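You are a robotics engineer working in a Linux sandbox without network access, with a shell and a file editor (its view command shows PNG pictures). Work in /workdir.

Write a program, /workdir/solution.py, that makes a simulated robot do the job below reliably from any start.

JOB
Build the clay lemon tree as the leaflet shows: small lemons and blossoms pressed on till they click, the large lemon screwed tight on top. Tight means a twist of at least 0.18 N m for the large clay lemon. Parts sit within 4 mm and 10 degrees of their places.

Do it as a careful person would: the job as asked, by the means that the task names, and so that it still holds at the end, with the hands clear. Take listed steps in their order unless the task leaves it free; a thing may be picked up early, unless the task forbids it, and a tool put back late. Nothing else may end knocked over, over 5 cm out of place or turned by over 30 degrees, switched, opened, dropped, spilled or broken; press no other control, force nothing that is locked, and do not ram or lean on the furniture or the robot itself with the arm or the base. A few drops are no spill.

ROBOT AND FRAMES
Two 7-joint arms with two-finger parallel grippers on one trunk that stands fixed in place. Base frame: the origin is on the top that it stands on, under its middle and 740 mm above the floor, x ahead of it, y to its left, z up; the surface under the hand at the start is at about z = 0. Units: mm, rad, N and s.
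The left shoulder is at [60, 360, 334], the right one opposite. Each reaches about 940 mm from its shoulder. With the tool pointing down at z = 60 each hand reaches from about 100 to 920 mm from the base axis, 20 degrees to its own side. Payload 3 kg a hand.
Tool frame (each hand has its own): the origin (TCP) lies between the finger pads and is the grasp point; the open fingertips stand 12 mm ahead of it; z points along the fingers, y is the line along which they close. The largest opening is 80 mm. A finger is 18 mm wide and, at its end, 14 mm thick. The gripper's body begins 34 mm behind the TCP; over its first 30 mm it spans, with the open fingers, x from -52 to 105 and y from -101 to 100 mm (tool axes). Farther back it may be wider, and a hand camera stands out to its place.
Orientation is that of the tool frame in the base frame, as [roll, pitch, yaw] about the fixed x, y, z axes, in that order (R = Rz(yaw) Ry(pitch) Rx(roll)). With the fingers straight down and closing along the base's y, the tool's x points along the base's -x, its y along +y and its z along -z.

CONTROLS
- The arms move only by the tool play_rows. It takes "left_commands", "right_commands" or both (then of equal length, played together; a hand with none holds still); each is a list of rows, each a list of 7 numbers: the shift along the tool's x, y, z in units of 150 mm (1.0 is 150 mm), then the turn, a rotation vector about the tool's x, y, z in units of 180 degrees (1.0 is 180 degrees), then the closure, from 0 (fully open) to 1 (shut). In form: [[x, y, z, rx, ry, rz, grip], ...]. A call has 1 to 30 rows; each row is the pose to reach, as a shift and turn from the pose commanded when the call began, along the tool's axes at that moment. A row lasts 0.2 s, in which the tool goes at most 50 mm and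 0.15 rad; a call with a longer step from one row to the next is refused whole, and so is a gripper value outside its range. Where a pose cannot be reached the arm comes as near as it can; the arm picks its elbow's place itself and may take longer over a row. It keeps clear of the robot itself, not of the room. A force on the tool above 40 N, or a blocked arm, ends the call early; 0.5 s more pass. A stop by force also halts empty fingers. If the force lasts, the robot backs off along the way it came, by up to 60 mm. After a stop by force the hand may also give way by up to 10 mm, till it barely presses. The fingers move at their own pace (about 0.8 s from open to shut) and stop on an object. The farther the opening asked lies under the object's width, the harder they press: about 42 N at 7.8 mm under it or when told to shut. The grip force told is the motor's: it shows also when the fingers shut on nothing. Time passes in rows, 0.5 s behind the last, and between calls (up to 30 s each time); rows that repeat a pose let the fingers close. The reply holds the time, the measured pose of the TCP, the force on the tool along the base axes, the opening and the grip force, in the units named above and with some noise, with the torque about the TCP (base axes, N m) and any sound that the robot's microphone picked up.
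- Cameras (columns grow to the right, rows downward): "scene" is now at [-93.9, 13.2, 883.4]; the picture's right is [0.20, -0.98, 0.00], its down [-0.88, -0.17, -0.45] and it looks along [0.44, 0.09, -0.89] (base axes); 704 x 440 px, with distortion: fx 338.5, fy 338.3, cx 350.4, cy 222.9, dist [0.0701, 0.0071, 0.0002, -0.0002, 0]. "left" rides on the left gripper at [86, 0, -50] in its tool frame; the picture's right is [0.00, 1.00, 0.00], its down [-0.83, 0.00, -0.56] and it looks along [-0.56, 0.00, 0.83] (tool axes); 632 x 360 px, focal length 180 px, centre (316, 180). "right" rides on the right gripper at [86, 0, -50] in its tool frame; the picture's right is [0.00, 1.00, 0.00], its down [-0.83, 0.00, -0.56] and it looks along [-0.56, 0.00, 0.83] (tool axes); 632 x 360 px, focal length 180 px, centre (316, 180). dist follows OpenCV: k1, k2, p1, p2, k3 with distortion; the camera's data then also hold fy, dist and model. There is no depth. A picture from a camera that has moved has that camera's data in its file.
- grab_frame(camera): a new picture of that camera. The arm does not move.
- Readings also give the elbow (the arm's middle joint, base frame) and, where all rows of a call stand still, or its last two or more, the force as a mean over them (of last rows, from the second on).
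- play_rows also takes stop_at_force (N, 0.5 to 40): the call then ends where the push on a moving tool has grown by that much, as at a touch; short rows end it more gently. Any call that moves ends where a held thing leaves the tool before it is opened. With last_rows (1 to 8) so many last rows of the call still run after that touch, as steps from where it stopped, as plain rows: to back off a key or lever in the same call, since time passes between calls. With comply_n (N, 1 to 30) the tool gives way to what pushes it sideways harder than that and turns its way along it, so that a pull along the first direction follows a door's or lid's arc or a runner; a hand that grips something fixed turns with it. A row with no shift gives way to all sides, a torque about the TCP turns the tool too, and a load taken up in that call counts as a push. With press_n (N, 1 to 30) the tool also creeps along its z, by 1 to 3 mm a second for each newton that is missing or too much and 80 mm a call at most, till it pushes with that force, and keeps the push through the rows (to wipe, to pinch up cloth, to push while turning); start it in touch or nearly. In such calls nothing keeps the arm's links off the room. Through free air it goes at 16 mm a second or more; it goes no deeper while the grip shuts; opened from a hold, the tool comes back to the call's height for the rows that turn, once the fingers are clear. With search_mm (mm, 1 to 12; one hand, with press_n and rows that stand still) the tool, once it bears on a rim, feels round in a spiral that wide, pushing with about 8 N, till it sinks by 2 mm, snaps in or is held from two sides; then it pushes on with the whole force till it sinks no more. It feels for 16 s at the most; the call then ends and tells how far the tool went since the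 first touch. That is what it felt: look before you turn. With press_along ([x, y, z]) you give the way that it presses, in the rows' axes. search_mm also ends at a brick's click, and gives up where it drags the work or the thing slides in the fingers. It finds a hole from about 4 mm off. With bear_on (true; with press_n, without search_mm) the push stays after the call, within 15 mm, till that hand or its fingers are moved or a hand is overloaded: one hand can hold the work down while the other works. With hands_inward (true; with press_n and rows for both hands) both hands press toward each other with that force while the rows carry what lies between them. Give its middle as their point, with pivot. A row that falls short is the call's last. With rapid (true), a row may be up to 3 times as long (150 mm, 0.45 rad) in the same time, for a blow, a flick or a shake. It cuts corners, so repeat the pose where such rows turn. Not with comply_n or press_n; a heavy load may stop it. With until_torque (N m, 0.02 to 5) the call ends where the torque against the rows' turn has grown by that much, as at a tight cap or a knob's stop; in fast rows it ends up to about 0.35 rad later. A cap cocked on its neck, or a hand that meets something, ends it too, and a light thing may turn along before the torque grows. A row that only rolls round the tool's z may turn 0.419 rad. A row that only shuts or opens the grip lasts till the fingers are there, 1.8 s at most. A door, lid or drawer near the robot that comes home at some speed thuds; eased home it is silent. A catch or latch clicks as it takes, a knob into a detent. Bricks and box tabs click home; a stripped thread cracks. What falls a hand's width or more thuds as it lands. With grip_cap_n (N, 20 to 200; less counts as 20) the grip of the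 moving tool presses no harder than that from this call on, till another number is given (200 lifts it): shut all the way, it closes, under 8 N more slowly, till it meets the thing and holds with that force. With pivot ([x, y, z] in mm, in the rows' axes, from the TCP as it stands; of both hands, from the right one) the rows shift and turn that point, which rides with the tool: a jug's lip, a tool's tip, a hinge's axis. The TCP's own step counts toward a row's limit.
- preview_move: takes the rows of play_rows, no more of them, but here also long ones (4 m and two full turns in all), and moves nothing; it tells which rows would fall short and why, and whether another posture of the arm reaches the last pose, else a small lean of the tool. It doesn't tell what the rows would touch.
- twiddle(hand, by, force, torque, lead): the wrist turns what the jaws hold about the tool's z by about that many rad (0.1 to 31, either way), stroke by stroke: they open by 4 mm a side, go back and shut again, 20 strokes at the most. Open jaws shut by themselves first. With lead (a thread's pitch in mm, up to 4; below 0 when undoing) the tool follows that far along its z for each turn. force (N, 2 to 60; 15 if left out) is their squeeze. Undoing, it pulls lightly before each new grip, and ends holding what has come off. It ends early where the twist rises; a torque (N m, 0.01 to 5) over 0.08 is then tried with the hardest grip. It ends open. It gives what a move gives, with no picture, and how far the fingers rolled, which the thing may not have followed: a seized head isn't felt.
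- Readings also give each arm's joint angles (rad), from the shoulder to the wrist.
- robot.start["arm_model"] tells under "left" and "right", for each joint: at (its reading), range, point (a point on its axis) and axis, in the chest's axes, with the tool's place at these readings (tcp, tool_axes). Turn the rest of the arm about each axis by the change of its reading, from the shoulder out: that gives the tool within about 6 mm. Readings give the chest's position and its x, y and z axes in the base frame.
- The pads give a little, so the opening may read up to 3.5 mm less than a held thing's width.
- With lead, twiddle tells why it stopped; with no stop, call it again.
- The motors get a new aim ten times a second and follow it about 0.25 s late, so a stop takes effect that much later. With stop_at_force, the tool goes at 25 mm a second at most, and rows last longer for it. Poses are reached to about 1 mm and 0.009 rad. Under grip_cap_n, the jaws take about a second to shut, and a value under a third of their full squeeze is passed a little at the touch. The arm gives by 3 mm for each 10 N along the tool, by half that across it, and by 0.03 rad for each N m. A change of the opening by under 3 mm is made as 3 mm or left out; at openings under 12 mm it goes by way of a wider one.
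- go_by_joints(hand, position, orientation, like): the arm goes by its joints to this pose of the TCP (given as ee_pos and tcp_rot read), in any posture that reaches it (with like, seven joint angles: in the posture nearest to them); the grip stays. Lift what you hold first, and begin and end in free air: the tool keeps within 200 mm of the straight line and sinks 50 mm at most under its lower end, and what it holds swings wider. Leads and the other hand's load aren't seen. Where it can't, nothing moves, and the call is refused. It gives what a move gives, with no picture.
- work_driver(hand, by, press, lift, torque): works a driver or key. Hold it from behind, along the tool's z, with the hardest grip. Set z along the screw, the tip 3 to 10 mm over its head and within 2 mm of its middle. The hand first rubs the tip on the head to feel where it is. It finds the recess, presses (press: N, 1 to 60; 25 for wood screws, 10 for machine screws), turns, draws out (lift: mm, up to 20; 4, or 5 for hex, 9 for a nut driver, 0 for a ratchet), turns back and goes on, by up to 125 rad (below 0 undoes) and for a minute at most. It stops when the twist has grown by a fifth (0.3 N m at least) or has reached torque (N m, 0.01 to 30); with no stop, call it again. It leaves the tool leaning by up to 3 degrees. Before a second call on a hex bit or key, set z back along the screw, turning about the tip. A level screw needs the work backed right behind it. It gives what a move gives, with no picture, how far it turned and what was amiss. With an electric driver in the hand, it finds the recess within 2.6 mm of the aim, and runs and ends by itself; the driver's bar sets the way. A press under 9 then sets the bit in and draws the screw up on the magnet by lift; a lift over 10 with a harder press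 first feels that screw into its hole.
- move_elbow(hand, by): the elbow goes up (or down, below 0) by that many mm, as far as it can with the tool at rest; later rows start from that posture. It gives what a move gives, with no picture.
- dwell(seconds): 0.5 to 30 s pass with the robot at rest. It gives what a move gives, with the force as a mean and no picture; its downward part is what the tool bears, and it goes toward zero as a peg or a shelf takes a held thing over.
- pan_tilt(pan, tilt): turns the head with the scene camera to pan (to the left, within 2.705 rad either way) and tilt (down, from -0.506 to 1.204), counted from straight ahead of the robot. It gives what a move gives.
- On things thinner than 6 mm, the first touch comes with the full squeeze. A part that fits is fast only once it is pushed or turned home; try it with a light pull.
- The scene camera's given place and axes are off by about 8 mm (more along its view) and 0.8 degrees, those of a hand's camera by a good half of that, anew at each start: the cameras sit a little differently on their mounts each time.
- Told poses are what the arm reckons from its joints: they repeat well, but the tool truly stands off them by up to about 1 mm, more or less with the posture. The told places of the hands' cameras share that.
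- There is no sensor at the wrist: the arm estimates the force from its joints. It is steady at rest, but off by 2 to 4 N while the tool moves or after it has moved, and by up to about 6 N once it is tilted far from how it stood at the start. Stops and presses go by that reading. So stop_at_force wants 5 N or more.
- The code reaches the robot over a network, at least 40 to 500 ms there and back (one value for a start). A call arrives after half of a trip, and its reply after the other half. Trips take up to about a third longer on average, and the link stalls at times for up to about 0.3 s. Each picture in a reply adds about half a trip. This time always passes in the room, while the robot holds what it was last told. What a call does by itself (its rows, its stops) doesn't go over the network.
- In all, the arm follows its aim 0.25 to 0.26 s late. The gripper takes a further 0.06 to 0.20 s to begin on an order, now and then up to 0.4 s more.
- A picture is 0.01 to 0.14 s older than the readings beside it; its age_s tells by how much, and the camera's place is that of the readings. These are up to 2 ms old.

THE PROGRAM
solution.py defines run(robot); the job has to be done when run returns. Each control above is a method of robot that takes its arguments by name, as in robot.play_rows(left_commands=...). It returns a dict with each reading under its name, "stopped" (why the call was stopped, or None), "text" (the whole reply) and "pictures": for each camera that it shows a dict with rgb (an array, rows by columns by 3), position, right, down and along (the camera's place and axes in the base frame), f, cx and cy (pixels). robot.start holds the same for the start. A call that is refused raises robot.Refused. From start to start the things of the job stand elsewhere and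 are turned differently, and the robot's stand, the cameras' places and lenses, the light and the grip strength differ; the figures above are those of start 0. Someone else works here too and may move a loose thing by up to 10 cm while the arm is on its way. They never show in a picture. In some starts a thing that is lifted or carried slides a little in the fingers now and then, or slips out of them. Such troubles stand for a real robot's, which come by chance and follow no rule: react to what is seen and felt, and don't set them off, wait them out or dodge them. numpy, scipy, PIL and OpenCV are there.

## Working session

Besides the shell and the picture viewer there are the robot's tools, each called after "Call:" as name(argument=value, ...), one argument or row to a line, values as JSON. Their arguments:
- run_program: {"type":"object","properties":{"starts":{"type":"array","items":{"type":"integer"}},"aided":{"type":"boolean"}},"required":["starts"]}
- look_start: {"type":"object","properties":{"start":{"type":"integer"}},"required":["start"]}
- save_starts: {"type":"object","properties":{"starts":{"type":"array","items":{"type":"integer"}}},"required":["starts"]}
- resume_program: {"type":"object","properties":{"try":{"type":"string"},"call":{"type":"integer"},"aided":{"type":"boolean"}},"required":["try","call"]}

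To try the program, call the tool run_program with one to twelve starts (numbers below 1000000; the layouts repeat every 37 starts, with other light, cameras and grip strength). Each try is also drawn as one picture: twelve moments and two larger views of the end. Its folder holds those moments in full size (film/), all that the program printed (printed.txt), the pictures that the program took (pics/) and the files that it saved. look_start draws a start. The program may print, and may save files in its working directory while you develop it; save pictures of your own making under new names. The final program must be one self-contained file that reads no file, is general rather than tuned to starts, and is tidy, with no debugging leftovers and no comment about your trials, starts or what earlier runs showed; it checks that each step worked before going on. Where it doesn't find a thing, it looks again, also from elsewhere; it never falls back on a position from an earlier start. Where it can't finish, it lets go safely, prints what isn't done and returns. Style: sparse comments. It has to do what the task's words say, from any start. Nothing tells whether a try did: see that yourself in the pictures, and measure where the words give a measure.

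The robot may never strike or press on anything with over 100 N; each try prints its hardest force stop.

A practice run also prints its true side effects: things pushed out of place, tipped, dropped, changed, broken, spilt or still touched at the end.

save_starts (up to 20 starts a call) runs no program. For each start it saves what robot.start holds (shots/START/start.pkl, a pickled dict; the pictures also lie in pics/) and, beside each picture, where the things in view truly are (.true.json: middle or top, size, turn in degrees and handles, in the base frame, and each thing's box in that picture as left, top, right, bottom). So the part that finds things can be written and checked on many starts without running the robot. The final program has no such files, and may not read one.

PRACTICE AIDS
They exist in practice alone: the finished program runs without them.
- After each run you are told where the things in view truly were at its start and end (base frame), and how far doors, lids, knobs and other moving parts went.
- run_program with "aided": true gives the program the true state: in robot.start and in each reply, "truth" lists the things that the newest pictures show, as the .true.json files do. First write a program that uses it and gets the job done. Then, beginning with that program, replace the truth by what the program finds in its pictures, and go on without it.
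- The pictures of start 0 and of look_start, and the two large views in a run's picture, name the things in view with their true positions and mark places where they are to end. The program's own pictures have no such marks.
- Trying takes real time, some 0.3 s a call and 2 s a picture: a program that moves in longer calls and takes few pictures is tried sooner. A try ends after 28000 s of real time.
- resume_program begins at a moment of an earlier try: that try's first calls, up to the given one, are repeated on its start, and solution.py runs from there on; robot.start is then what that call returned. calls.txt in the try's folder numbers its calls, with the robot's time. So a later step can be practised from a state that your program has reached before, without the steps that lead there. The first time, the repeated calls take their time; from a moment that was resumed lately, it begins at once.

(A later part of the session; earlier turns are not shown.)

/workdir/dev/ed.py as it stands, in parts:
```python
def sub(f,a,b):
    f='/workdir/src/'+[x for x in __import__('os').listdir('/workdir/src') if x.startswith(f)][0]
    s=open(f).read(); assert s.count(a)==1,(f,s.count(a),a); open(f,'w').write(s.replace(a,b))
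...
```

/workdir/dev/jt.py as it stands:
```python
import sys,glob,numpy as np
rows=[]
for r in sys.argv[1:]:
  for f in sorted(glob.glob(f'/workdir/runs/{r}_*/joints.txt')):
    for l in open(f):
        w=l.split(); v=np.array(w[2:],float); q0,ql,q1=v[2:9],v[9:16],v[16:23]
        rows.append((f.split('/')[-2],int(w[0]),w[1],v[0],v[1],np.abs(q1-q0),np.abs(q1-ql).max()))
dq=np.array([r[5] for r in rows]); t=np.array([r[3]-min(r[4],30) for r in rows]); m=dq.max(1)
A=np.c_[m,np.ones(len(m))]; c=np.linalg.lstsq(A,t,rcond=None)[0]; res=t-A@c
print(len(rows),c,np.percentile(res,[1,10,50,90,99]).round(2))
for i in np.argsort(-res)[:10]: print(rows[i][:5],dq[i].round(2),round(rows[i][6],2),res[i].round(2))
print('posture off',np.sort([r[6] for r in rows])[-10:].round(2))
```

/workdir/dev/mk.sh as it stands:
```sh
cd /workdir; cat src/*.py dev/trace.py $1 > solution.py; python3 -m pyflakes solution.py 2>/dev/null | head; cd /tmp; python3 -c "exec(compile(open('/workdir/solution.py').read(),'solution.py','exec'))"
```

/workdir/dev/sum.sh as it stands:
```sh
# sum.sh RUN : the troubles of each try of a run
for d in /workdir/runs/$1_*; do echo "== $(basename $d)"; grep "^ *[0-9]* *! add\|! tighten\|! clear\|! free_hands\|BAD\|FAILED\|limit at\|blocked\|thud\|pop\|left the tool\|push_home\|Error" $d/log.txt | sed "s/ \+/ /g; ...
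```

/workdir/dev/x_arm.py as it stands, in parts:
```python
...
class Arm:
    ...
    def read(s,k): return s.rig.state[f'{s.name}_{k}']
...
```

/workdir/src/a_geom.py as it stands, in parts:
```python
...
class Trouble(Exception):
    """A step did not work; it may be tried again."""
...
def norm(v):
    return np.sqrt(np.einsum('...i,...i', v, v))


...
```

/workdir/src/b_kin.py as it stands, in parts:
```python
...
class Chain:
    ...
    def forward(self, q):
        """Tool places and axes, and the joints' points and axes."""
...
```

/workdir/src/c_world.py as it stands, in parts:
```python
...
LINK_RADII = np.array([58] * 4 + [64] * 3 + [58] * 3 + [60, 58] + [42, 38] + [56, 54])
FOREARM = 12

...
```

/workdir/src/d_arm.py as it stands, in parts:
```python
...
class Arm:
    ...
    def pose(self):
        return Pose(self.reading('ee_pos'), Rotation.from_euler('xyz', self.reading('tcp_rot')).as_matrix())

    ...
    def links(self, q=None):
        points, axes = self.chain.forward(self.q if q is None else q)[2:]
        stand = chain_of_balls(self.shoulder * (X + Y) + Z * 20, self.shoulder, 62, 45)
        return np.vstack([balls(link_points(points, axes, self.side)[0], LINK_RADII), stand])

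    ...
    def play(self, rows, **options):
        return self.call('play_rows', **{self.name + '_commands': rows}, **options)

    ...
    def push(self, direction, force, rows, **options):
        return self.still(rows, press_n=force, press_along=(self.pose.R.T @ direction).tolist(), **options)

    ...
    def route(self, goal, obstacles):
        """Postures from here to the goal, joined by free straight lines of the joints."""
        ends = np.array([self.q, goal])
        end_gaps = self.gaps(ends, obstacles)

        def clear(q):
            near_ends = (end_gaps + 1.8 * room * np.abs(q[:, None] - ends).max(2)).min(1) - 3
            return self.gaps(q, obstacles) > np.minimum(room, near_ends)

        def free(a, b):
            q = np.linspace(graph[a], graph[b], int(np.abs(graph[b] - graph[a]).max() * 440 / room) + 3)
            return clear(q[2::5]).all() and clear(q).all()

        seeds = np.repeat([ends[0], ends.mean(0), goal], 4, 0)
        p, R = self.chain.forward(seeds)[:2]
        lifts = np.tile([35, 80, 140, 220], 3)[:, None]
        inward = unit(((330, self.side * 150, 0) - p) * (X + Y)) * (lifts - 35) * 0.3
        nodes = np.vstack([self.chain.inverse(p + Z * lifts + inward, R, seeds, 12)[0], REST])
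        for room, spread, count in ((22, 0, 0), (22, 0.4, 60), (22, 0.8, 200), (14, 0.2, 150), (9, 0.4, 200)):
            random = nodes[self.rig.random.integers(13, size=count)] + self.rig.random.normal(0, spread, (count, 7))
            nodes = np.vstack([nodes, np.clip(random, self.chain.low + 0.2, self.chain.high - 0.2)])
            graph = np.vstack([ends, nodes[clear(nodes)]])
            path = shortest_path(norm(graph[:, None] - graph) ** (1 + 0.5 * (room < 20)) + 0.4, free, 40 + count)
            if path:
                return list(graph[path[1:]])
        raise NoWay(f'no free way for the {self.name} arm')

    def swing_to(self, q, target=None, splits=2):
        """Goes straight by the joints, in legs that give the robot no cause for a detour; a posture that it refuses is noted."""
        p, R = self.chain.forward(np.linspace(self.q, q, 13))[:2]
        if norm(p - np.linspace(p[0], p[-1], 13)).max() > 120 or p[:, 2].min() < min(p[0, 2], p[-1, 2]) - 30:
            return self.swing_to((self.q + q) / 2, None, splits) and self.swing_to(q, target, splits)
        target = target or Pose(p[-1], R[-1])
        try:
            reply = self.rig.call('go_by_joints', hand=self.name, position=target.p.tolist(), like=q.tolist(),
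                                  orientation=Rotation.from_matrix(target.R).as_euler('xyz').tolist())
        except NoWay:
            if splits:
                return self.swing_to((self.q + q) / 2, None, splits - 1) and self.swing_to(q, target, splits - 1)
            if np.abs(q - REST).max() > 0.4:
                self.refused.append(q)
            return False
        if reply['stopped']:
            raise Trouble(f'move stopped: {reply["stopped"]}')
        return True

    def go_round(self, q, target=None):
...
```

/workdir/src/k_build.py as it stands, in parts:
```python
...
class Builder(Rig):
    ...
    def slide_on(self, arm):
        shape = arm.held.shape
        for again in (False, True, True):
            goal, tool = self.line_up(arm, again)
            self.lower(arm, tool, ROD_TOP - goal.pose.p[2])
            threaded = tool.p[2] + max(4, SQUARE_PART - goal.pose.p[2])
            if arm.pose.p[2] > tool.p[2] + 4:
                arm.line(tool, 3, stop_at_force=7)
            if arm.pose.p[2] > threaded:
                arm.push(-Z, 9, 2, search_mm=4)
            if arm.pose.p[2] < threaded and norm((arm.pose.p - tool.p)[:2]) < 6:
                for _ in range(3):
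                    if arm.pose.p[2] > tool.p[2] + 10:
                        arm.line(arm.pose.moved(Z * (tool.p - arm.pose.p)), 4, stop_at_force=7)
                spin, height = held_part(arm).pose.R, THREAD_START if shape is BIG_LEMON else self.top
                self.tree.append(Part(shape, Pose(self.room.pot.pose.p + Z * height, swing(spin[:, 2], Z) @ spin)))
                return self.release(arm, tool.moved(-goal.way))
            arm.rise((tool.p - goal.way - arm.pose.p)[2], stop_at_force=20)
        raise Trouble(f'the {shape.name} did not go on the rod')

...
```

```bash
cd /workdir && cat dev/ed.py && python3 - <<'E'
exec(open('dev/ed.py').read())
sub('d',"""            graph = np.vstack([ends, nodes[clear(nodes)]])
""","""            wrist = self.chain.forward(nodes)[2][:, 5] - self.shoulder
            graph = np.vstack([ends, nodes[clear(nodes) & (wrist[:, 0] > -20) & (norm(wrist[:, :2]) > 140)]])
""")
sub('d',"""            raise Trouble(f'move stopped: {reply["stopped"]}')
        return True
""","""            raise Trouble(f'move stopped: {reply["stopped"]}')
        return norm(self.links() - self.links(q))[ELBOW:].max() < 25
""")
sub('d','''"""Goes straight by the joints, in legs that give the robot no cause for a detour; a posture that it refuses is noted."""''','''"""Goes straight by the joints, in legs that give the robot no cause for a detour, and tells whether it got there."""''')
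sub('c',"FOREARM = 12","ELBOW, FOREARM = 7, 12")
sub('k',"""            if arm.pose.p[2] > threaded:
                arm.push(-Z, 9, 2, search_mm=4)
""","""            if arm.pose.p[2] > threaded:
                arm.push(-Z, 8, 3)
            if arm.pose.p[2] > threaded:
                arm.push(-Z, 9, 2, search_mm=4)
""")
E
grep -h "search_mm" runs/03[3-9]_*/log.txt | wc -l; for d in runs/03[3-9]_*; do awk -v d=$(basename $d) '/> add/{a=$4" "$5} /search_mm/{print d,a,$0}' $d/log.txt 2>/dev/null; done | sed "s/ \+/ /g; s/play_rows//; s/{.*}//; s/the [a-z]* tool went since the first touch//" | cut -c1-150 | head -40
```

```text
def sub(f,a,b):
    f='/workdir/src/'+[x for x in __import__('os').listdir('/workdir/src') if x.startswith(f)][0]
    s=open(f).read(); assert s.count(a)==1,(f,s.count(a),a); open(f,'w').write(s.replace(a,b))
def between(f,a,b,new):
    f='/workdir/src/'+[x for x in __import__('os').listdir('/workdir/src') if x.startswith(f)][0]
    s=open(f).read(); assert s.count(a)==1,(f,s.count(a),a); i=s.index(a); j=s.index(b,i+1) if b else len(s); open(f,'w').write(s[:i]+new+s[j:])
38
033_start41 long trunk 72 .  l  (359.9 77.7 120.5) F (2 -1 3) gap 21.4
033_start47 small lemon 163 .  l  (260.5 30.8 118.5) F (0 -1 4) gap 30.3 : [0.1, 1.5, -9.1] heard: snap stopped in row 2 (left hand): it sank and bear
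033_start47 long trunk 433 .  l  (305.9 82.7 138.1) F (2 3 10) gap 20.7 : [-2.2, -1.5, -4.1]
033_start47 small branch 474 .  l  (301.9 83.5 169.7) F (0 -0 3) gap 25.5 : [-0.3, -0.6, -30.8] stopped in row 2 (left hand): it sank and bears again,
033_start52 small lemon 525 .  r  (336.4 80.9 176.6) F (2 -1 6) gap 30.0 : [-0.1, 0.5, -1.1] heard: snap stopped in row 2 (right hand): it sank and be
033_start6 small lemon 697 .  l  (275.1 5.0 176.0) F (2 0 5) gap 29.8 : [-1.9, 3.3, -11.0] heard: snap stopped in row 2 (left hand): it sank and bears
033_start68 large lemon 775 .  l  (308.8 51.3 216.8) F (-6 1 3) gap 41.8 : [-1.5, 1.4, -9.9] stopped in row 2 (left hand): it sank and bears again, or
033_start8 small lemon 247 .  l  (396.4 122.4 121.0) F (-2 2 1) gap 30.1 : [-0.6, -0.2, -6.4] stopped in row 2 (left hand): it sank and bears again, o
035_start11 long trunk 145 .  r  (288.1 58.0 183.6) F (-1 0 -1) gap 21.2 : [0.7, 0.3, -18.9] stopped in row 2 (right hand): it sank and bears again, o
035_start16 small branch 424 .  l  (324.5 36.7 170.7) F (2 -4 -1) gap 24.8 : [-1.2, 0.9, 0.7] stopped in row 2 (left hand): it sank and bears again, o
035_start16 short trunk 655 .  r  (322.2 37.4 184.5) F (5 -4 1) gap 21.0 : [-2.6, 1.8, 1.6] stopped in row 2 (right hand): it sank and bears again, or
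035_start19 long trunk 445 .  r  (382.2 -112.2 166.0) F (-1 -1 2) gap 22.0 : [-0.1, -1.7, -34.9] stopped in row 2 (right hand): it sank and bears agai
035_start19 small lemon 575 .  r  (344.3 -82.0 177.4) F (0 -1 7) gap 30.0 : [-0.5, -3.0, -9.2] stopped in row 2 (right hand): it sank and bears again,
035_start19 large lemon 680 .  r  (381.2 -111.9 215.6) F (1 -0 4) gap 41.6 : [-0.5, -1.4, -7.8] stopped in row 2 (right hand): it sank and bears again
035_start20 long trunk 434 .  r  (427.0 -109.0 165.3) F (1 -0 0) gap 22.0 : [-1.3, 1.4, -35.4] stopped in row 2 (right hand): it sank and bears again,
035_start21 large lemon 642 .  r  (285.7 58.8 218.4) F (-1 1 3) gap 41.1 : [-0.6, 2.8, -9.1] stopped in row 2 (right hand): it sank and bears again, o
035_start23 blossom 10 352 .  l  (326.4 124.9 120.9) F (-1 1 7) gap 27.7 : [-0.4, 3.4, -10.7] heard: snap stopped in row 2 (left hand): it sank and be
035_start24 large lemon 872 .  l  (306.7 44.0 219.8) F (-1 7 13) gap 40.8 : [2.7, -3.6, 0.5]
035_start51 blossom 8 317 .  l  (430.5 18.7 121.0) F (-1 1 3) gap 27.3 : [-1.1, -0.3, -6.6] stopped in row 2 (left hand): it sank and bears again, or 
035_start51 long trunk 875 .  r  (357.8 28.5 187.2) F (0 2 -1) gap 21.3 : [0.7, -0.4, -15.0] stopped in row 2 (right hand): it sank and bears again, o
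035_start9 short trunk 632 .  r  (340.7 37.5 182.7) F (0 0 4) gap 20.8 : [-0.7, -0.6, -13.8] stopped in row 2 (right hand): it sank and bears again, o
036_start0 small lemon 279 .  r  (236.1 108.1 124.3) F (-0 1 4) gap 30.2 : [-2.8, -4.5, -8.2] stopped in row 2 (right hand): it sank and bears again, 
036_start0 large lemon 811 .  r  (285.3 53.0 215.9) F (-0 2 1) gap 40.9 : [-1.6, -2.8, -9.8] stopped in row 2 (right hand): it sank and bears again, o
036_start23 small branch 425 .  r  (327.5 44.2 169.9) F (2 5 6) gap 24.6 : [0.0, -0.8, -0.3]
036_start23 small lemon 522 .  l  (332.4 96.8 176.2) F (-0 0 3) gap 30.0 : [1.0, 0.6, -1.2] heard: snap stopped in row 2 (left hand): it sank and bear
036_start27 short trunk 687 .  r  (342.9 39.0 183.6) F (3 4 -2) gap 21.3 : [-0.7, -1.5, -0.4] stopped in row 2 (right hand): it sank and bears again, 
036_start27 large lemon 718 .  r  (345.3 41.3 217.0) F (2 0 -1) gap 41.1 : [1.2, 1.7, -10.1] stopped in row 2 (right hand): it sank and bears again, o
036_start32 small lemon 162 .  l  (401.0 86.7 125.8) F (-1 1 1) gap 29.9 : [3.6, 1.3, -10.8] heard: snap stopped in row 2 (left hand): it sank and bea
036_start32 long trunk 454 .  r  (346.2 48.8 138.0) F (-0 3 1) gap 20.9 : [-0.2, -0.6, -67.4] stopped in row 2 (right hand): it sank and bears again, 
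036_start33 blossom 10 446 .  r  (237.4 51.5 123.5) F (2 -4 8) gap 27.5 : [-2.3, -1.8, -7.8] stopped in row 2 (right hand): it sank and bears again, o
037_start30 blossom 7 303 .  l  (423.0 132.4 117.3) F (-0 1 3) gap 27.3 : [0.6, 0.9, -9.6] heard: snap stopped in row 2 (left hand): it sank and bears
037_start35 blossom 10 529 .  l  (306.3 55.2 123.1) F (-1 1 2) gap 27.5 : [1.5, -2.7, -9.9] heard: snap stopped in row 2 (left hand): it sank and bear
037_start35 small branch 601 .  r  (377.9 40.9 169.7) F (1 1 -0) gap 24.6 : [-0.9, -0.5, -30.9] stopped in row 2 (right hand): it sank and bears again
037_start35 large lemon 790 .  l  (383.6 41.8 217.3) F (-6 -0 6) gap 41.6 : [3.6, 2.8, -0.1]
037_start51 small lemon 764 .  l  (353.7 -24.1 177.6) F (-0 4 1) gap 29.9 : [0.6, -0.9, -8.1] heard: snap stopped in row 2 (left hand): it sank and be
037_start78 short trunk 1238 .  r  (358.0 79.3 182.8) F (-1 -0 -0) gap 21.0 : [-0.8, -1.0, -13.9] stopped in row 2 (right hand): it sank and bears aga
037_start78 large lemon 1272 .  l  (356.0 83.1 218.1) F (-1 -5 1) gap 41.8 : [-3.4, 2.0, -8.4] stopped in row 2 (left hand): it sank and bears again, 
039_start41 blossom 4 182 .  l  (334.8 5.5 118.9) F (-1 0 4) gap 27.6 : [-0.3, -2.8, -10.7] heard: snap stopped in row 2 (left hand): it sank and bear
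```

```bash
cd /workdir && sh dev/mk.sh && (timeout 500 python3 dev/sim.py 2 & timeout 500 python3 dev/sim.py 28; wait)
```

```text
FAKE: short left [ 204. -402.   22.]
FAKE: short left [ 206. -405.   22.]
FAKE: short left [ 208. -409.   22.]
FAKE: short left [ 210. -412.   22.]
FAKE: short left [ 212. -416.   22.]
FAKE: short left [ 214. -419.   22.]
FAKE: short left [ 215. -423.   22.]
FAKE: short left [ 217. -426.   22.]
FAKE: short left [ 219. -430.   22.]
FAKE: short left [ 221. -433.   22.]
FAKE: short left [ 216. -409.   45.]
FAKE: short left [ 217. -412.   43.]
FAKE: short left [ 217. -414.   40.]
FAKE: short left [ 218. -417.   38.]
FAKE: short left [ 218. -420.   35.]
FAKE: short left [ 219. -422.   33.]
FAKE: short left [ 219. -425.   30.]
FAKE: short left [ 220. -428.   27.]
FAKE: short left [ 220. -430.   25.]
FAKE: short left [ 221. -433.   22.]
FAKE: short left [ 219. -408.   45.]
FAKE: short left [ 219. -411.   43.]
FAKE: short left [ 220. -414.   40.]
FAKE: short left [ 220. -416.   38.]
FAKE: short left [ 220. -419.   35.]
FAKE: short left [ 220. -422.   33.]
FAKE: short left [ 220. -425.   30.]
FAKE: short left [ 220. -427.   27.]
FAKE: short left [ 221. -430.   25.]
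FAKE: short left [ 221. -433.   22.]
FAKE: short left [ 216. -403.   29.]
FAKE: short left [ 217. -407.   28.]
FAKE: short left [ 217. -411.   27.]
FAKE: short left [ 218. -414.   26.]
FAKE: short left [ 218. -418.   25.]
FAKE: short left [ 219. -422.   25.]
FAKE: short left [ 220. -425.   24.]
FAKE: short left [ 220. -429.   23.]
FAKE: short left [ 221. -433.   22.]
2 ok 118s 488c [sl83R-75c8>90] [sl84L-75c9>90] sl83R-60c9 sl87L75c9 [sl95L-121c11>90] [ll97R-121c8>90]
28 ok 335s 482c [b2L52c21>0] [sl87L-57c11>90] sl90L-45c13 st1L15c12 [ll96R75c18>90]
```

Call:
run_program(
  starts=[115,103,88,105,39,84,56,65,69,49],
  aided=true,
)

```text
start 115: the program ran to its end; ended at 1540 s after 861 calls; force stops 0; side effects: none; picture: runs/040_start115/film.png
truly, at the start (base frame, mm): majolica pot middle [358.0, 79.0, 100.0], turned 162.0 degrees; long trunk piece middle [242.0, 303.0, 27.0], turned 64.0 degrees; long trunk piece middle [312.0, 428.0, 27.0], turned 97.0 degrees; short trunk piece middle [255.0, 374.0, 18.0], turned 106.0 degrees; large leafy branch middle [368.0, 308.0, 19.0], turned -91.0 degrees; small leafy branch middle [418.0, -306.0, 19.0], turned -66.0 degrees; small clay lemon middle [270.0, -120.0, 31.0], turned -90.0 degrees; small clay lemon middle [310.0, -187.0, 24.0], turned -14.0 degrees; small clay lemon middle [302.0, -244.0, 25.0], turned -92.0 degrees; small clay lemon middle [300.0, -296.0, 25.0], turned 143.0 degrees; white clay blossom middle [190.0, -94.0, 20.0], turned -107.0 degrees; white clay blossom middle [145.0, -189.0, 11.0], turned -80.0 degrees; white clay blossom middle [212.0, -236.0, 20.0], turned -90.0 degrees; white clay blossom middle [161.0, -281.0, 10.0], turned 125.0 degrees; small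 clay lemon middle [349.0, -108.0, 25.0], turned 173.0 degrees; small clay lemon middle [440.0, -181.0, 25.0], turned -144.0 degrees
truly, at the end (base frame, mm): majolica pot middle [358.0, 79.0, 100.0], turned 163.0 degrees; long trunk piece middle [358.0, 79.0, 132.0], turned 2.0 degrees; short trunk piece middle [359.0, 78.0, 177.0], turned 117.0 degrees; large leafy branch middle [358.0, 78.0, 106.0], turned -107.0 degrees; small leafy branch middle [358.0, 79.0, 160.0], turned -17.0 degrees; small clay lemon middle [420.0, 111.0, 127.0], turned -119.0 degrees; small clay lemon middle [371.0, 123.0, 181.0], turned -75.0 degrees; small clay lemon middle [402.0, 65.0, 181.0], turned -59.0 degrees; small clay lemon middle [314.0, 92.0, 181.0], turned -165.0 degrees; white clay blossom middle [336.0, 7.0, 116.0], turned 108.0 degrees; white clay blossom middle [380.0, 149.0, 116.0], turned 147.0 degrees; white clay blossom middle [429.0, 56.0, 116.0], turned 15.0 degrees; white clay blossom middle [287.0, 100.0, 116.0], turned 105.0 degrees; small clay lemon middle [326.0, 140.0, 127.0], turned 75.0 degrees; small clay lemon middle [345.0, 35.0, 181.0], turned -59.0 degrees; small clay lemon middle [296.0, 45.0, 127.0], turned -75.0 degrees
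The lemon tree is built.
real 2490 cpu 291 calls 860 looks 145 []

start 103: the program ran to its end; ended at 2161 s after 1070 calls; force stops 0; side effects: none; picture: runs/040_start103/film.png
truly, at the start (base frame, mm): majolica pot middle [299.0, 77.0, 100.0], turned -154.0 degrees; long trunk piece middle [352.0, 460.0, 18.0], turned 39.0 degrees; long trunk piece middle [242.0, 309.0, 27.0], turned 64.0 degrees; short trunk piece middle [218.0, 458.0, 9.0], turned 123.0 degrees; large leafy branch middle [368.0, 303.0, 19.0], turned -90.0 degrees; small leafy branch middle [392.0, -322.0, 19.0], turned 45.0 degrees; small clay lemon middle [270.0, -120.0, 31.0], turned -90.0 degrees; small clay lemon middle [295.0, -181.0, 24.0], turned -39.0 degrees; small clay lemon middle [270.0, -236.0, 31.0], turned -90.0 degrees; small clay lemon middle [270.0, -294.0, 31.0], turned -90.0 degrees; white clay blossom middle [199.0, -86.0, 20.0], turned 102.0 degrees; white clay blossom middle [212.0, -178.0, 20.0], turned -90.0 degrees; white clay blossom middle [203.0, -222.0, 20.0], turned 171.0 degrees; white clay blossom middle [170.0, -289.0, 10.0], turned 93.0 degrees; small clay lemon middle [341.0, -102.0, 25.0], turned 119.0 degrees; small clay lemon middle [365.0, -205.0, 25.0], turned 141.0 degrees
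truly, at the end (base frame, mm): majolica pot middle [299.0, 77.0, 100.0], turned -154.0 degrees; short trunk piece middle [300.0, 77.0, 177.0], turned 178.0 degrees; large leafy branch middle [300.0, 77.0, 106.0], turned -65.0 degrees; small leafy branch middle [299.0, 77.0, 160.0], turned 116.0 degrees; small clay lemon middle [276.0, 11.0, 127.0], turned 44.0 degrees; small clay lemon middle [258.0, 58.0, 181.0], turned -151.0 degrees; small clay lemon middle [365.0, 53.0, 127.0], turned -30.0 degrees; small clay lemon middle [323.0, 143.0, 127.0], turned 106.0 degrees; white clay blossom middle [233.0, 45.0, 116.0], turned 81.0 degrees; white clay blossom middle [331.0, 10.0, 116.0], turned -30.0 degrees; white clay blossom middle [366.0, 109.0, 116.0], turned 170.0 degrees; white clay blossom middle [268.0, 144.0, 116.0], turned 151.0 degrees; small clay lemon middle [319.0, 36.0, 181.0], turned -61.0 degrees; small clay lemon middle [341.0, 97.0, 181.0], turned 0.0 degrees; small clay lemon middle [234.0, 100.0, 127.0], turned 52.0 degrees; small clay lemon middle [279.0, 119.0, 181.0], turned 46.0 degrees
Trying again: the blossom is not between the fingers
The lemon tree is built.
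real 3140 cpu 471 calls 1069 looks 161 []

start 88: the program ran to its end; ended at 1507 s after 866 calls; force stops 0; side effects: none; picture: runs/040_start88/film.png
truly, at the start (base frame, mm): majolica pot middle [356.0, 28.0, 100.0], turned -95.0 degrees; long trunk piece middle [216.0, 390.0, 27.0], turned -90.0 degrees; long trunk piece middle [215.0, 449.0, 18.0], turned 99.0 degrees; short trunk piece middle [216.0, 274.0, 18.0], turned -90.0 degrees; large leafy branch middle [360.0, 344.0, 19.0], turned -77.0 degrees; small leafy branch middle [453.0, -289.0, 19.0], turned -63.0 degrees; small clay lemon middle [202.0, -14.0, 15.0], turned 23.0 degrees; small clay lemon middle [327.0, -275.0, 25.0], turned 155.0 degrees; small clay lemon middle [263.0, -212.0, 25.0], turned -173.0 degrees; small clay lemon middle [210.0, -147.0, 25.0], turned 90.0 degrees; white clay blossom middle [212.0, -119.0, 20.0], turned -90.0 degrees; white clay blossom middle [341.0, -178.0, 20.0], turned -2.0 degrees; white clay blossom middle [130.0, -217.0, 11.0], turned 155.0 degrees; white clay blossom middle [170.0, -310.0, 10.0], turned -136.0 degrees; small clay lemon middle [328.0, -120.0, 31.0], turned -90.0 degrees; small clay lemon middle [454.0, -137.0, 25.0], turned -45.0 degrees
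truly, at the end (base frame, mm): majolica pot middle [356.0, 27.0, 100.0], turned -95.0 degrees; long trunk piece middle [356.0, 27.0, 78.0], turned -20.0 degrees; long trunk piece middle [356.0, 27.0, 132.0], turned 21.0 degrees; large leafy branch middle [357.0, 27.0, 106.0], turned -95.0 degrees; small leafy branch middle [356.0, 27.0, 160.0], turned 85.0 degrees; small clay lemon middle [310.0, 31.0, 181.0], turned -44.0 degrees; small clay lemon middle [312.0, 81.0, 127.0], turned 61.0 degrees; small clay lemon middle [402.0, 23.0, 181.0], turned -30.0 degrees; small clay lemon middle [360.0, 73.0, 181.0], turned 32.0 degrees; white clay blossom middle [349.0, -47.0, 116.0], turned -135.0 degrees; white clay blossom middle [430.0, 20.0, 116.0], turned 71.0 degrees; white clay blossom middle [364.0, 101.0, 116.0], turned 8.0 degrees; white clay blossom middle [283.0, 34.0, 116.0], turned -91.0 degrees; small clay lemon middle [303.0, -18.0, 127.0], turned -105.0 degrees; small clay lemon middle [352.0, -19.0, 181.0], turned -61.0 degrees; small clay lemon middle [410.0, 72.0, 127.0], turned -150.0 degrees
The lemon tree is built.
real 2203 cpu 221 calls 865 looks 148 []

start 105: the program ran to its end; ended at 1502 s after 849 calls; force stops 0; side effects: none; picture: runs/040_start105/film.png
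truly, at the start (base frame, mm): majolica pot middle [310.0, 50.0, 100.0], turned 114.0 degrees; long trunk piece middle [261.0, 458.0, 18.0], turned 113.0 degrees; long trunk piece middle [325.0, 442.0, 11.0], turned 5.0 degrees; short trunk piece middle [227.0, 270.0, 18.0], turned -17.0 degrees; large leafy branch middle [362.0, 298.0, 19.0], turned -90.0 degrees; small leafy branch middle [427.0, -296.0, 19.0], turned -133.0 degrees; small clay lemon middle [268.0, -111.0, 31.0], turned -88.0 degrees; small clay lemon middle [270.0, -168.0, 31.0], turned -88.0 degrees; small clay lemon middle [272.0, -226.0, 31.0], turned -88.0 degrees; small clay lemon middle [288.0, -314.0, 25.0], turned -65.0 degrees; white clay blossom middle [194.0, -84.0, 20.0], turned -150.0 degrees; white clay blossom middle [142.0, -153.0, 11.0], turned -13.0 degrees; white clay blossom middle [190.0, -243.0, 20.0], turned -69.0 degrees; white clay blossom middle [216.0, -287.0, 20.0], turned -88.0 degrees; small clay lemon middle [325.0, -108.0, 31.0], turned -88.0 degrees; small clay lemon middle [394.0, -129.0, 25.0], turned 129.0 degrees
truly, at the end (base frame, mm): majolica pot middle [309.0, 49.0, 100.0], turned 116.0 degrees; long trunk piece middle [309.0, 49.0, 132.0], turned 47.0 degrees; short trunk piece middle [309.0, 49.0, 177.0], turned -125.0 degrees; large leafy branch middle [310.0, 49.0, 106.0], turned -65.0 degrees; small leafy branch middle [309.0, 49.0, 160.0], turned 115.0 degrees; small clay lemon middle [333.0, 115.0, 127.0], turned 49.0 degrees; small clay lemon middle [244.0, 72.0, 127.0], turned -72.0 degrees; small clay lemon middle [286.0, -17.0, 127.0], turned -44.0 degrees; small clay lemon middle [329.0, 7.0, 181.0], turned -75.0 degrees; white clay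 blossom middle [342.0, -18.0, 116.0], turned 4.0 degrees; white clay blossom middle [278.0, 116.0, 116.0], turned 139.0 degrees; white clay blossom middle [243.0, 17.0, 116.0], turned 136.0 degrees; white clay blossom middle [376.0, 81.0, 116.0], turned 154.0 degrees; small clay lemon middle [376.0, 25.0, 127.0], turned -42.0 degrees; small clay lemon middle [351.0, 68.0, 181.0], turned 1.0 degrees; small clay lemon middle [290.0, 91.0, 181.0], turned 48.0 degrees
Trying again: the large lemon is not where it was
The lemon tree is built.
real 2442 cpu 292 calls 848 looks 144 []

start 39: the program ran to its end; ended at 1313 s after 768 calls; force stops 0; side effects: none; picture: runs/040_start39/film.png
truly, at the start (base frame, mm): majolica pot middle [309.0, 25.0, 100.0], turned -162.0 degrees; long trunk piece middle [228.0, 406.0, 27.0], turned 92.0 degrees; long trunk piece middle [243.0, 316.0, 27.0], turned -110.0 degrees; short trunk piece middle [213.0, 264.0, 18.0], turned -91.0 degrees; large leafy branch middle [366.0, 291.0, 19.0], turned -91.0 degrees; small leafy branch middle [472.0, -270.0, 19.0], turned -81.0 degrees; small clay lemon middle [183.0, -352.0, 15.0], turned -125.0 degrees; small clay lemon middle [270.0, -178.0, 31.0], turned -90.0 degrees; small clay lemon middle [374.0, -303.0, 25.0], turned -145.0 degrees; small clay lemon middle [304.0, -317.0, 25.0], turned -1.0 degrees; white clay blossom middle [240.0, -121.0, 20.0], turned 126.0 degrees; white clay blossom middle [212.0, -178.0, 20.0], turned -90.0 degrees; white clay blossom middle [212.0, -236.0, 20.0], turned -90.0 degrees; white clay blossom middle [194.0, -283.0, 20.0], turned 101.0 degrees; small clay lemon middle [300.0, -105.0, 25.0], turned 82.0 degrees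; small clay lemon middle [328.0, -178.0, 31.0], turned -90.0 degrees
truly, at the end (base frame, mm): majolica pot middle [309.0, 25.0, 100.0], turned -162.0 degrees; long trunk piece middle [310.0, 25.0, 132.0], turned 148.0 degrees; short trunk piece middle [310.0, 25.0, 177.0], turned 152.0 degrees; large leafy branch middle [310.0, 24.0, 106.0], turned -72.0 degrees; small leafy branch middle [310.0, 25.0, 160.0], turned 17.0 degrees; small clay lemon middle [296.0, 69.0, 181.0], turned 15.0 degrees; small clay lemon middle [278.0, -38.0, 127.0], turned -106.0 degrees; small clay lemon middle [342.0, 87.0, 127.0], turned 16.0 degrees; small clay lemon middle [324.0, -19.0, 181.0], turned -77.0 degrees; white clay blossom middle [333.0, -46.0, 116.0], turned 80.0 degrees; white clay blossom middle [287.0, 95.0, 116.0], turned 75.0 degrees; white clay blossom middle [239.0, 2.0, 116.0], turned -57.0 degrees; white clay blossom middle [380.0, 47.0, 116.0], turned 111.0 degrees; small clay lemon middle [266.0, 11.0, 181.0], turned -122.0 degrees; small clay lemon middle [372.0, -7.0, 127.0], turned -165.0 degrees; small clay lemon middle [248.0, 56.0, 127.0], turned 90.0 degrees
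The lemon tree is built.
real 1929 cpu 159 calls 767 looks 123 []

start 84: the program ran to its end; ended at 1540 s after 880 calls; force stops 0; side effects: none; picture: runs/040_start84/film.png
truly, at the start (base frame, mm): majolica pot middle [303.0, 85.0, 100.0], turned -83.0 degrees; short trunk piece middle [186.0, 322.0, 18.0], turned -29.0 degrees; large leafy branch middle [321.0, 322.0, 19.0], turned -5.0 degrees; small leafy branch middle [415.0, -303.0, 19.0], turned 35.0 degrees; small clay lemon middle [104.0, -81.0, 15.0], turned -166.0 degrees; small clay lemon middle [220.0, -178.0, 31.0], turned -90.0 degrees; small clay lemon middle [220.0, -236.0, 31.0], turned -90.0 degrees; small clay lemon middle [277.0, -218.0, 25.0], turned 142.0 degrees; white clay blossom middle [162.0, -120.0, 20.0], turned -90.0 degrees; white clay blossom middle [141.0, -170.0, 20.0], turned -55.0 degrees; white clay blossom middle [162.0, -236.0, 20.0], turned -90.0 degrees; white clay blossom middle [164.0, -317.0, 20.0], turned 9.0 degrees; small clay lemon middle [251.0, -108.0, 25.0], turned -20.0 degrees; small clay lemon middle [397.0, -132.0, 25.0], turned 126.0 degrees; small clay lemon middle [336.0, -120.0, 31.0], turned -90.0 degrees; small clay lemon middle [336.0, -178.0, 31.0], turned -90.0 degrees
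truly, at the end (base frame, mm): majolica pot middle [303.0, 85.0, 100.0], turned -83.0 degrees; long trunk piece middle [303.0, 85.0, 78.0], turned 178.0 degrees; short trunk piece middle [304.0, 85.0, 177.0], turned -67.0 degrees; large leafy branch middle [304.0, 85.0, 106.0], turned 7.0 degrees; small leafy branch middle [303.0, 85.0, 160.0], turned 97.0 degrees; small clay lemon middle [297.0, 130.0, 181.0], turned 120.0 degrees; small clay lemon middle [359.0, 42.0, 127.0], turned -60.0 degrees; small clay lemon middle [347.0, 140.0, 127.0], turned -120.0 degrees; small clay lemon middle [349.0, 91.0, 181.0], turned -29.0 degrees; white clay blossom middle [230.0, 76.0, 116.0], turned -162.0 degrees; white clay blossom middle [313.0, 11.0, 116.0], turned 165.0 degrees; white clay blossom middle [377.0, 94.0, 116.0], turned -117.0 degrees; white clay blossom middle [295.0, 158.0, 116.0], turned 79.0 degrees; small clay lemon middle [309.0, 39.0, 181.0], turned -76.0 degrees; small clay lemon middle [258.0, 79.0, 181.0], turned -135.0 degrees; small clay lemon middle [249.0, 128.0, 127.0], turned 61.0 degrees
The lemon tree is built.
real 2158 cpu 183 calls 879 looks 144 []

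start 56: the program ran to its end; ended at 1390 s after 794 calls; force stops 0; side effects: none; picture: runs/040_start56/film.png
truly, at the start (base frame, mm): majolica pot middle [382.0, -114.0, 100.0], turned -127.0 degrees; long trunk piece middle [308.0, 294.0, 18.0], turned 2.0 degrees; long trunk piece middle [294.0, 138.0, 27.0], turned 177.0 degrees; short trunk piece middle [267.0, 268.0, 18.0], turned 25.0 degrees; large leafy branch middle [418.0, 153.0, 19.0], turned -90.0 degrees; small leafy branch middle [433.0, -455.0, 19.0], turned -150.0 degrees; small clay lemon middle [320.0, -270.0, 31.0], turned -90.0 degrees; small clay lemon middle [320.0, -328.0, 31.0], turned -90.0 degrees; small clay lemon middle [320.0, -386.0, 31.0], turned -90.0 degrees; small clay lemon middle [320.0, -444.0, 31.0], turned -90.0 degrees; white clay blossom middle [254.0, -259.0, 20.0], turned -132.0 degrees; white clay blossom middle [252.0, -338.0, 20.0], turned -129.0 degrees; white clay blossom middle [262.0, -386.0, 20.0], turned -90.0 degrees; small clay lemon middle [383.0, -251.0, 25.0], turned 77.0 degrees; small clay lemon middle [491.0, -269.0, 25.0], turned 97.0 degrees; small clay lemon middle [436.0, -270.0, 31.0], turned -90.0 degrees
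truly, at the end (base frame, mm): majolica pot middle [382.0, -114.0, 100.0], turned -127.0 degrees; long trunk piece middle [381.0, -114.0, 132.0], turned -34.0 degrees; short trunk piece middle [382.0, -113.0, 177.0], turned 170.0 degrees; large leafy branch middle [382.0, -114.0, 106.0], turned -127.0 degrees; small leafy branch middle [382.0, -114.0, 160.0], turned -38.0 degrees; small clay lemon middle [391.0, -184.0, 127.0], turned -75.0 degrees; small clay lemon middle [353.0, -150.0, 181.0], turned -47.0 degrees; small clay lemon middle [418.0, -142.0, 181.0], turned -1.0 degrees; small clay lemon middle [313.0, -123.0, 127.0], turned -14.0 degrees; white clay blossom middle [337.0, -173.0, 116.0], turned -133.0 degrees; white clay blossom middle [427.0, -55.0, 116.0], turned 120.0 degrees; white clay blossom middle [441.0, -159.0, 116.0], turned -150.0 degrees; white clay blossom middle [323.0, -69.0, 116.0], turned -94.0 degrees; small clay lemon middle [346.0, -85.0, 181.0], turned -165.0 degrees; small clay lemon middle [410.0, -78.0, 181.0], turned 29.0 degrees; small clay lemon middle [451.0, -105.0, 127.0], turned -45.0 degrees
Trying again: the blossom does not lie as it did
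The lemon tree is built.
real 2169 cpu 218 calls 793 looks 132 []

start 65: the program ran to its end; ended at 3969 s after 1635 calls; force stops 1, the hardest at 40 N; side effects: none; picture: runs/040_start65/film.png
truly, at the start (base frame, mm): majolica pot middle [237.0, 27.0, 100.0], turned 159.0 degrees; long trunk piece middle [353.0, 479.0, 18.0], turned -118.0 degrees; long trunk piece middle [174.0, 375.0, 27.0], turned 41.0 degrees; short trunk piece middle [281.0, 460.0, 9.0], turned -171.0 degrees; large leafy branch middle [318.0, 303.0, 19.0], turned -90.0 degrees; small leafy branch middle [400.0, -321.0, 19.0], turned -87.0 degrees; small clay lemon middle [220.0, -120.0, 31.0], turned -90.0 degrees; small clay lemon middle [220.0, -178.0, 31.0], turned -90.0 degrees; small clay lemon middle [220.0, -236.0, 31.0], turned -90.0 degrees; small clay lemon middle [220.0, -294.0, 31.0], turned -90.0 degrees; white clay blossom middle [168.0, -326.0, 20.0], turned -109.0 degrees; white clay blossom middle [387.0, -162.0, 20.0], turned -100.0 degrees; white clay blossom middle [168.0, -212.0, 20.0], turned -113.0 degrees; white clay blossom middle [152.0, -164.0, 20.0], turned -101.0 degrees; small clay lemon middle [278.0, -120.0, 31.0], turned -90.0 degrees; small clay lemon middle [278.0, -178.0, 31.0], turned -90.0 degrees
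truly, at the end (base frame, mm): majolica pot middle [237.0, 27.0, 100.0], turned 159.0 degrees; long trunk piece middle [174.0, 375.0, 27.0], turned 41.0 degrees; short trunk piece middle [281.0, 460.0, 9.0], turned -171.0 degrees; large leafy branch middle [237.0, 27.0, 106.0], turned -112.0 degrees; small leafy branch middle [400.0, -321.0, 19.0], turned -87.0 degrees; small clay lemon middle [220.0, -120.0, 31.0], turned -90.0 degrees; small clay lemon middle [173.0, 0.0, 127.0], turned 119.0 degrees; small clay lemon middle [465.0, 405.0, 22.0], turned -30.0 degrees; small clay lemon middle [300.0, -241.0, 31.0], turned -61.0 degrees; white clay blossom middle [141.0, -352.0, 10.0], turned 25.0 degrees; white clay blossom middle [209.0, -41.0, 116.0], turned -147.0 degrees; white clay blossom middle [306.0, 0.0, 116.0], turned 15.0 degrees; white clay blossom middle [265.0, 96.0, 116.0], turned -105.0 degrees; small clay lemon middle [210.0, 92.0, 127.0], turned -1.0 degrees; small clay lemon middle [265.0, -37.0, 127.0], turned -46.0 degrees; small clay lemon middle [363.0, -105.0, 25.0], turned 63.0 degrees
Trying again: no grasp brings the blossom to the tree
Trying again: no grasp brings the blossom to the tree
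Trying again: no grasp brings the blossom to the tree
Trying again: no grasp brings the blossom to the tree
Trying again: no grasp brings the blossom to the tree
Trying again: no grasp brings the blossom to the tree
Trying again: no grasp brings the blossom to the tree
Trying again: no grasp brings the blossom to the tree
Trying again: no grasp brings the blossom to the tree
Trying again: no grasp brings the blossom to the tree
Not finished: too many tries failed. Still to do: blossom, long trunk piece, small branch, small lemon, small lemon, small lemon, small lemon, short trunk piece, large lemon, tightening the large lemon.
real 5139 cpu 1345 calls 1634 looks 325 ['stopped in row 2 (left hand): the held thing left the tool; the commanded pose is now the measured o']

start 69: the program ran to its end; ended at 1647 s after 861 calls; force stops 0; side effects: none; picture: runs/040_start69/film.png
truly, at the start (base frame, mm): majolica pot middle [344.0, 43.0, 100.0], turned 173.0 degrees; long trunk piece middle [250.0, 342.0, 27.0], turned 165.0 degrees; long trunk piece middle [272.0, 453.0, 11.0], turned 172.0 degrees; short trunk piece middle [354.0, 460.0, 9.0], turned -167.0 degrees; large leafy branch middle [368.0, 303.0, 19.0], turned -90.0 degrees; small leafy branch middle [393.0, -322.0, 19.0], turned -42.0 degrees; small clay lemon middle [270.0, -120.0, 31.0], turned -90.0 degrees; small clay lemon middle [270.0, -178.0, 31.0], turned -90.0 degrees; small clay lemon middle [270.0, -236.0, 31.0], turned -90.0 degrees; small clay lemon middle [270.0, -294.0, 31.0], turned -90.0 degrees; white clay blossom middle [210.0, -78.0, 20.0], turned 43.0 degrees; white clay blossom middle [148.0, -175.0, 11.0], turned 108.0 degrees; white clay blossom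 middle [212.0, -236.0, 20.0], turned -90.0 degrees; white clay blossom middle [212.0, -294.0, 20.0], turned -90.0 degrees; small clay lemon middle [449.0, -96.0, 25.0], turned 32.0 degrees; small clay lemon middle [328.0, -178.0, 31.0], turned -90.0 degrees
truly, at the end (base frame, mm): majolica pot middle [344.0, 43.0, 100.0], turned 173.0 degrees; long trunk piece middle [344.0, 43.0, 132.0], turned -126.0 degrees; short trunk piece middle [344.0, 42.0, 177.0], turned 169.0 degrees; large leafy branch middle [344.0, 43.0, 106.0], turned -98.0 degrees; small leafy branch middle [344.0, 42.0, 160.0], turned -7.0 degrees; small clay lemon middle [400.0, 85.0, 127.0], turned 45.0 degrees; small clay lemon middle [387.0, -13.0, 127.0], turned -30.0 degrees; small clay lemon middle [302.0, 98.0, 127.0], turned -75.0 degrees; small clay lemon middle [338.0, -3.0, 181.0], turned -45.0 degrees; white clay blossom middle [354.0, 116.0, 116.0], turned 146.0 degrees; white clay blossom middle [271.0, 53.0, 116.0], turned 141.0 degrees; white clay blossom middle [334.0, -31.0, 116.0], turned -133.0 degrees; white clay blossom middle [418.0, 33.0, 116.0], turned -75.0 degrees; small clay lemon middle [298.0, 48.0, 181.0], turned 180.0 degrees; small clay lemon middle [289.0, 0.0, 127.0], turned -61.0 degrees; small clay lemon middle [390.0, 37.0, 181.0], turned -90.0 degrees
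Trying again: the blossom is not where it was
The lemon tree is built.
real 2528 cpu 279 calls 860 looks 149 []

start 49: the program ran to its end; ended at 2001 s after 1039 calls; force stops 0; side effects: none; picture: runs/040_start49/film.png
truly, at the start (base frame, mm): majolica pot middle [329.0, 46.0, 100.0], turned 168.0 degrees; long trunk piece middle [337.0, 447.0, 11.0], turned 0.0 degrees; long trunk piece middle [216.0, 332.0, 27.0], turned -90.0 degrees; short trunk piece middle [253.0, 274.0, 18.0], turned 40.0 degrees; large leafy branch middle [368.0, 303.0, 19.0], turned -90.0 degrees; small leafy branch middle [404.0, -312.0, 19.0], turned 146.0 degrees; small clay lemon middle [270.0, -120.0, 31.0], turned -90.0 degrees; small clay lemon middle [270.0, -178.0, 31.0], turned -90.0 degrees; small clay lemon middle [270.0, -236.0, 31.0], turned -90.0 degrees; small clay lemon middle [270.0, -294.0, 31.0], turned -90.0 degrees; white clay blossom middle [190.0, -92.0, 20.0], turned -19.0 degrees; white clay blossom middle [145.0, -165.0, 11.0], turned 14.0 degrees; white clay blossom middle [212.0, -236.0, 20.0], turned -90.0 degrees; white clay blossom middle [212.0, -294.0, 20.0], turned -90.0 degrees; small clay lemon middle [452.0, -87.0, 25.0], turned 127.0 degrees; small clay lemon middle [328.0, -178.0, 31.0], turned -90.0 degrees
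truly, at the end (base frame, mm): majolica pot middle [330.0, 46.0, 100.0], turned 167.0 degrees; long trunk piece middle [329.0, 45.0, 132.0], turned 77.0 degrees; short trunk piece middle [330.0, 46.0, 177.0], turned 42.0 degrees; large leafy branch middle [330.0, 46.0, 106.0], turned -104.0 degrees; small leafy branch middle [330.0, 46.0, 160.0], turned 168.0 degrees; small clay lemon middle [270.0, 10.0, 127.0], turned -107.0 degrees; small clay lemon middle [294.0, 106.0, 127.0], turned -62.0 degrees; small clay lemon middle [390.0, 82.0, 127.0], turned -46.0 degrees; small clay lemon middle [320.0, 1.0, 181.0], turned -61.0 degrees; white clay blossom middle [402.0, 28.0, 116.0], turned 130.0 degrees; white clay blossom middle [258.0, 64.0, 116.0], turned 167.0 degrees; white clay blossom middle [312.0, -26.0, 116.0], turned -107.0 degrees; white clay blossom middle [348.0, 118.0, 116.0], turned -119.0 degrees; small clay lemon middle [340.0, 91.0, 181.0], turned 45.0 degrees; small clay lemon middle [366.0, -14.0, 127.0], turned -47.0 degrees; small clay lemon middle [285.0, 56.0, 181.0], turned 104.0 degrees
Trying again: the tree has been moved
The lemon tree is built.
real 3215 cpu 377 calls 1038 looks 184 []
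```

```bash
cd /workdir; sh dev/sum.sh 040 7 | grep -v "truth held" | cut -c1-140; python3 dev/jt.py 040 | cut -c1-170; grep -n "limit at\|left the tool" runs/040_start65/log.txt | cut -c1-220
```

```text
== 040_start103
 390 approach opt[left c2.6 (162 -256 82) z(-0.00 -0.42 -0.91) g80] FAILED
 500 ! add (the blossom is not between the fingers)
 875 approach opt[left c17.6 (222 460 16) z(-0.43 -0.25 -0.87) g38 lean-30] FAILED
 961 approach opt[right c9.4 (172 275 30) z(-0.65 -0.10 -0.75) g51 lean-15] FAILED
 978 approach opt[right c14.2 (169 272 30) z(-0.35 0.34 -0.87) g61 lean-36] FAILED
 982 approach opt[right c15.0 (167 272 30) z(-0.10 0.33 -0.94) g61 lean51] FAILED
1000 approach opt[right c19.9 (168 271 36) z(-0.07 0.45 -0.89) g63 lean-27] FAILED
== 040_start105
 723 ! add Gone(the large lemon is not where it was)
== 040_start115
== 040_start39
== 040_start49
 481 ! add (the tree has been moved)
 835 > push_home large lemon(332.6 45.1 188.6) t4 s0.63
 850 > push_home large lemon(331.7 45.1 188.7) t1 s0.47
 864 > push_home large lemon(330.2 43.2 187.8) t5 s0.57
== 040_start56
 360 ! add (the blossom does not lie as it did)
== 040_start65
 374 approach opt[left c5.8 (183 -300 96) z(-0.21 -0.37 -0.91) g80] FAILED
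 473 approach opt[left c18.8 (187 -341 29) z(-0.70 -0.29 -0.65) g80 lean49] FAILED
 491 approach opt[left c20.5 (189 -340 31) z(-0.47 -0.18 -0.86) g80 lean-29] FAILED
 508 approach opt[left c22.4 (159 -289 36) z(-0.79 -0.26 -0.56) g0 lean56] FAILED
 519 approach opt[left c23.6 (189 -339 32) z(-0.69 -0.43 -0.58) g80 lean54] FAILED
 528 . l {grip_cap_n: 25} (186.5 -342.7 35.2) F (-2 -1 4) gap 6.1 stopped in row 1 (left hand): the force on the tool passed its limit at 40
 529 . l {stop_at_force: 12} (189.0 -345.2 33.1) F (-2 -1 -0) gap 0.0 stopped in row 2 (left hand): the held thing left the tool
== 040_start69
 373 ! add Gone(the blossom is not where it was)
== 040_start84
 379 approach opt[left c25.9 (181 -333 34) z(-0.73 -0.37 -0.58) g80 lean55] FAILED
 450 < inspect v74 blossom(172.1 -378.4 23.8) t180 s0.56 err(-1.1 -0.6 -2.3) dtilt 0 BAD
 793 approach opt[left c4.4 (-61 207 63) z(0.71 0.41 -0.57) g80] FAILED
== 040_start88
 763 < inspect v133 sl(219.9 -26.8 13.9) t85 s0.65 err(-0.1 0.3 -0.8) dtilt 13 BAD
3362 [1.3569245  1.06645516] [-0.37 -0.29 -0.09  0.39  0.87]
('040_start56', 452, 'left', np.float64(6.6), np.float64(0.12)) [0.19 0.05 0.06 0.42 1.02 0.36 2.67] 0.07 1.79
('040_start69', 447, 'left', np.float64(4.4), np.float64(0.37)) [0.34 0.71 0.38 0.09 1.04 0.91 0.35] 0.01 1.55
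('040_start65', 1459, 'left', np.float64(14.4), np.float64(9.82)) [0.47 1.49 0.57 1.06 1.26 0.12 1.26] 0.03 1.5
('040_start65', 1512, 'left', np.float64(18.4), np.float64(15.7)) [0.03 0.26 0.2  0.13 0.19 0.25 0.27] 0.01 1.26
('040_start65', 574, 'right', np.float64(12.6), np.float64(9.38)) [0.55 0.7  0.14 0.41 0.21 0.22 0.6 ] 0.01 1.2
('040_start65', 796, 'left', np.float64(18.7), np.float64(15.88)) [0.15 0.41 0.16 0.02 0.29 0.25 0.24] 0.04 1.2
('040_start65', 1564, 'right', np.float64(13.8), np.float64(10.59)) [0.57 0.7  0.13 0.41 0.21 0.23 0.6 ] 0.01 1.19
('040_start65', 1133, 'left', np.float64(3.6), np.float64(0.44)) [0.02 0.67 0.42 0.15 0.21 0.26 0.53] 0.07 1.19
('040_start65', 989, 'right', np.float64(14.2), np.float64(11.02)) [0.54 0.7  0.16 0.41 0.21 0.23 0.6 ] 0.01 1.16
('040_start49', 319, 'left', np.float64(4.3), np.float64(0.23)) [0.4  0.65 0.23 0.14 0.21 0.96 1.36] 0.06 1.15
posture off [0.22 0.24 0.24 0.24 0.25 0.33 0.46 0.47 0.52 0.59]
398: 528   . play_rows l {'grip_cap_n': 25} (186.5 -342.7 35.2) F (-2 -1 4) gap 6.1 stopped in row 1 (left hand): the force on the tool passed its limit at 40 N (the readings are from after the stop)
399: 529   . play_rows l {'stop_at_force': 12} (189.0 -345.2 33.1) F (-2 -1 -0) gap 0.0 stopped in row 2 (left hand): the held thing left the tool
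```

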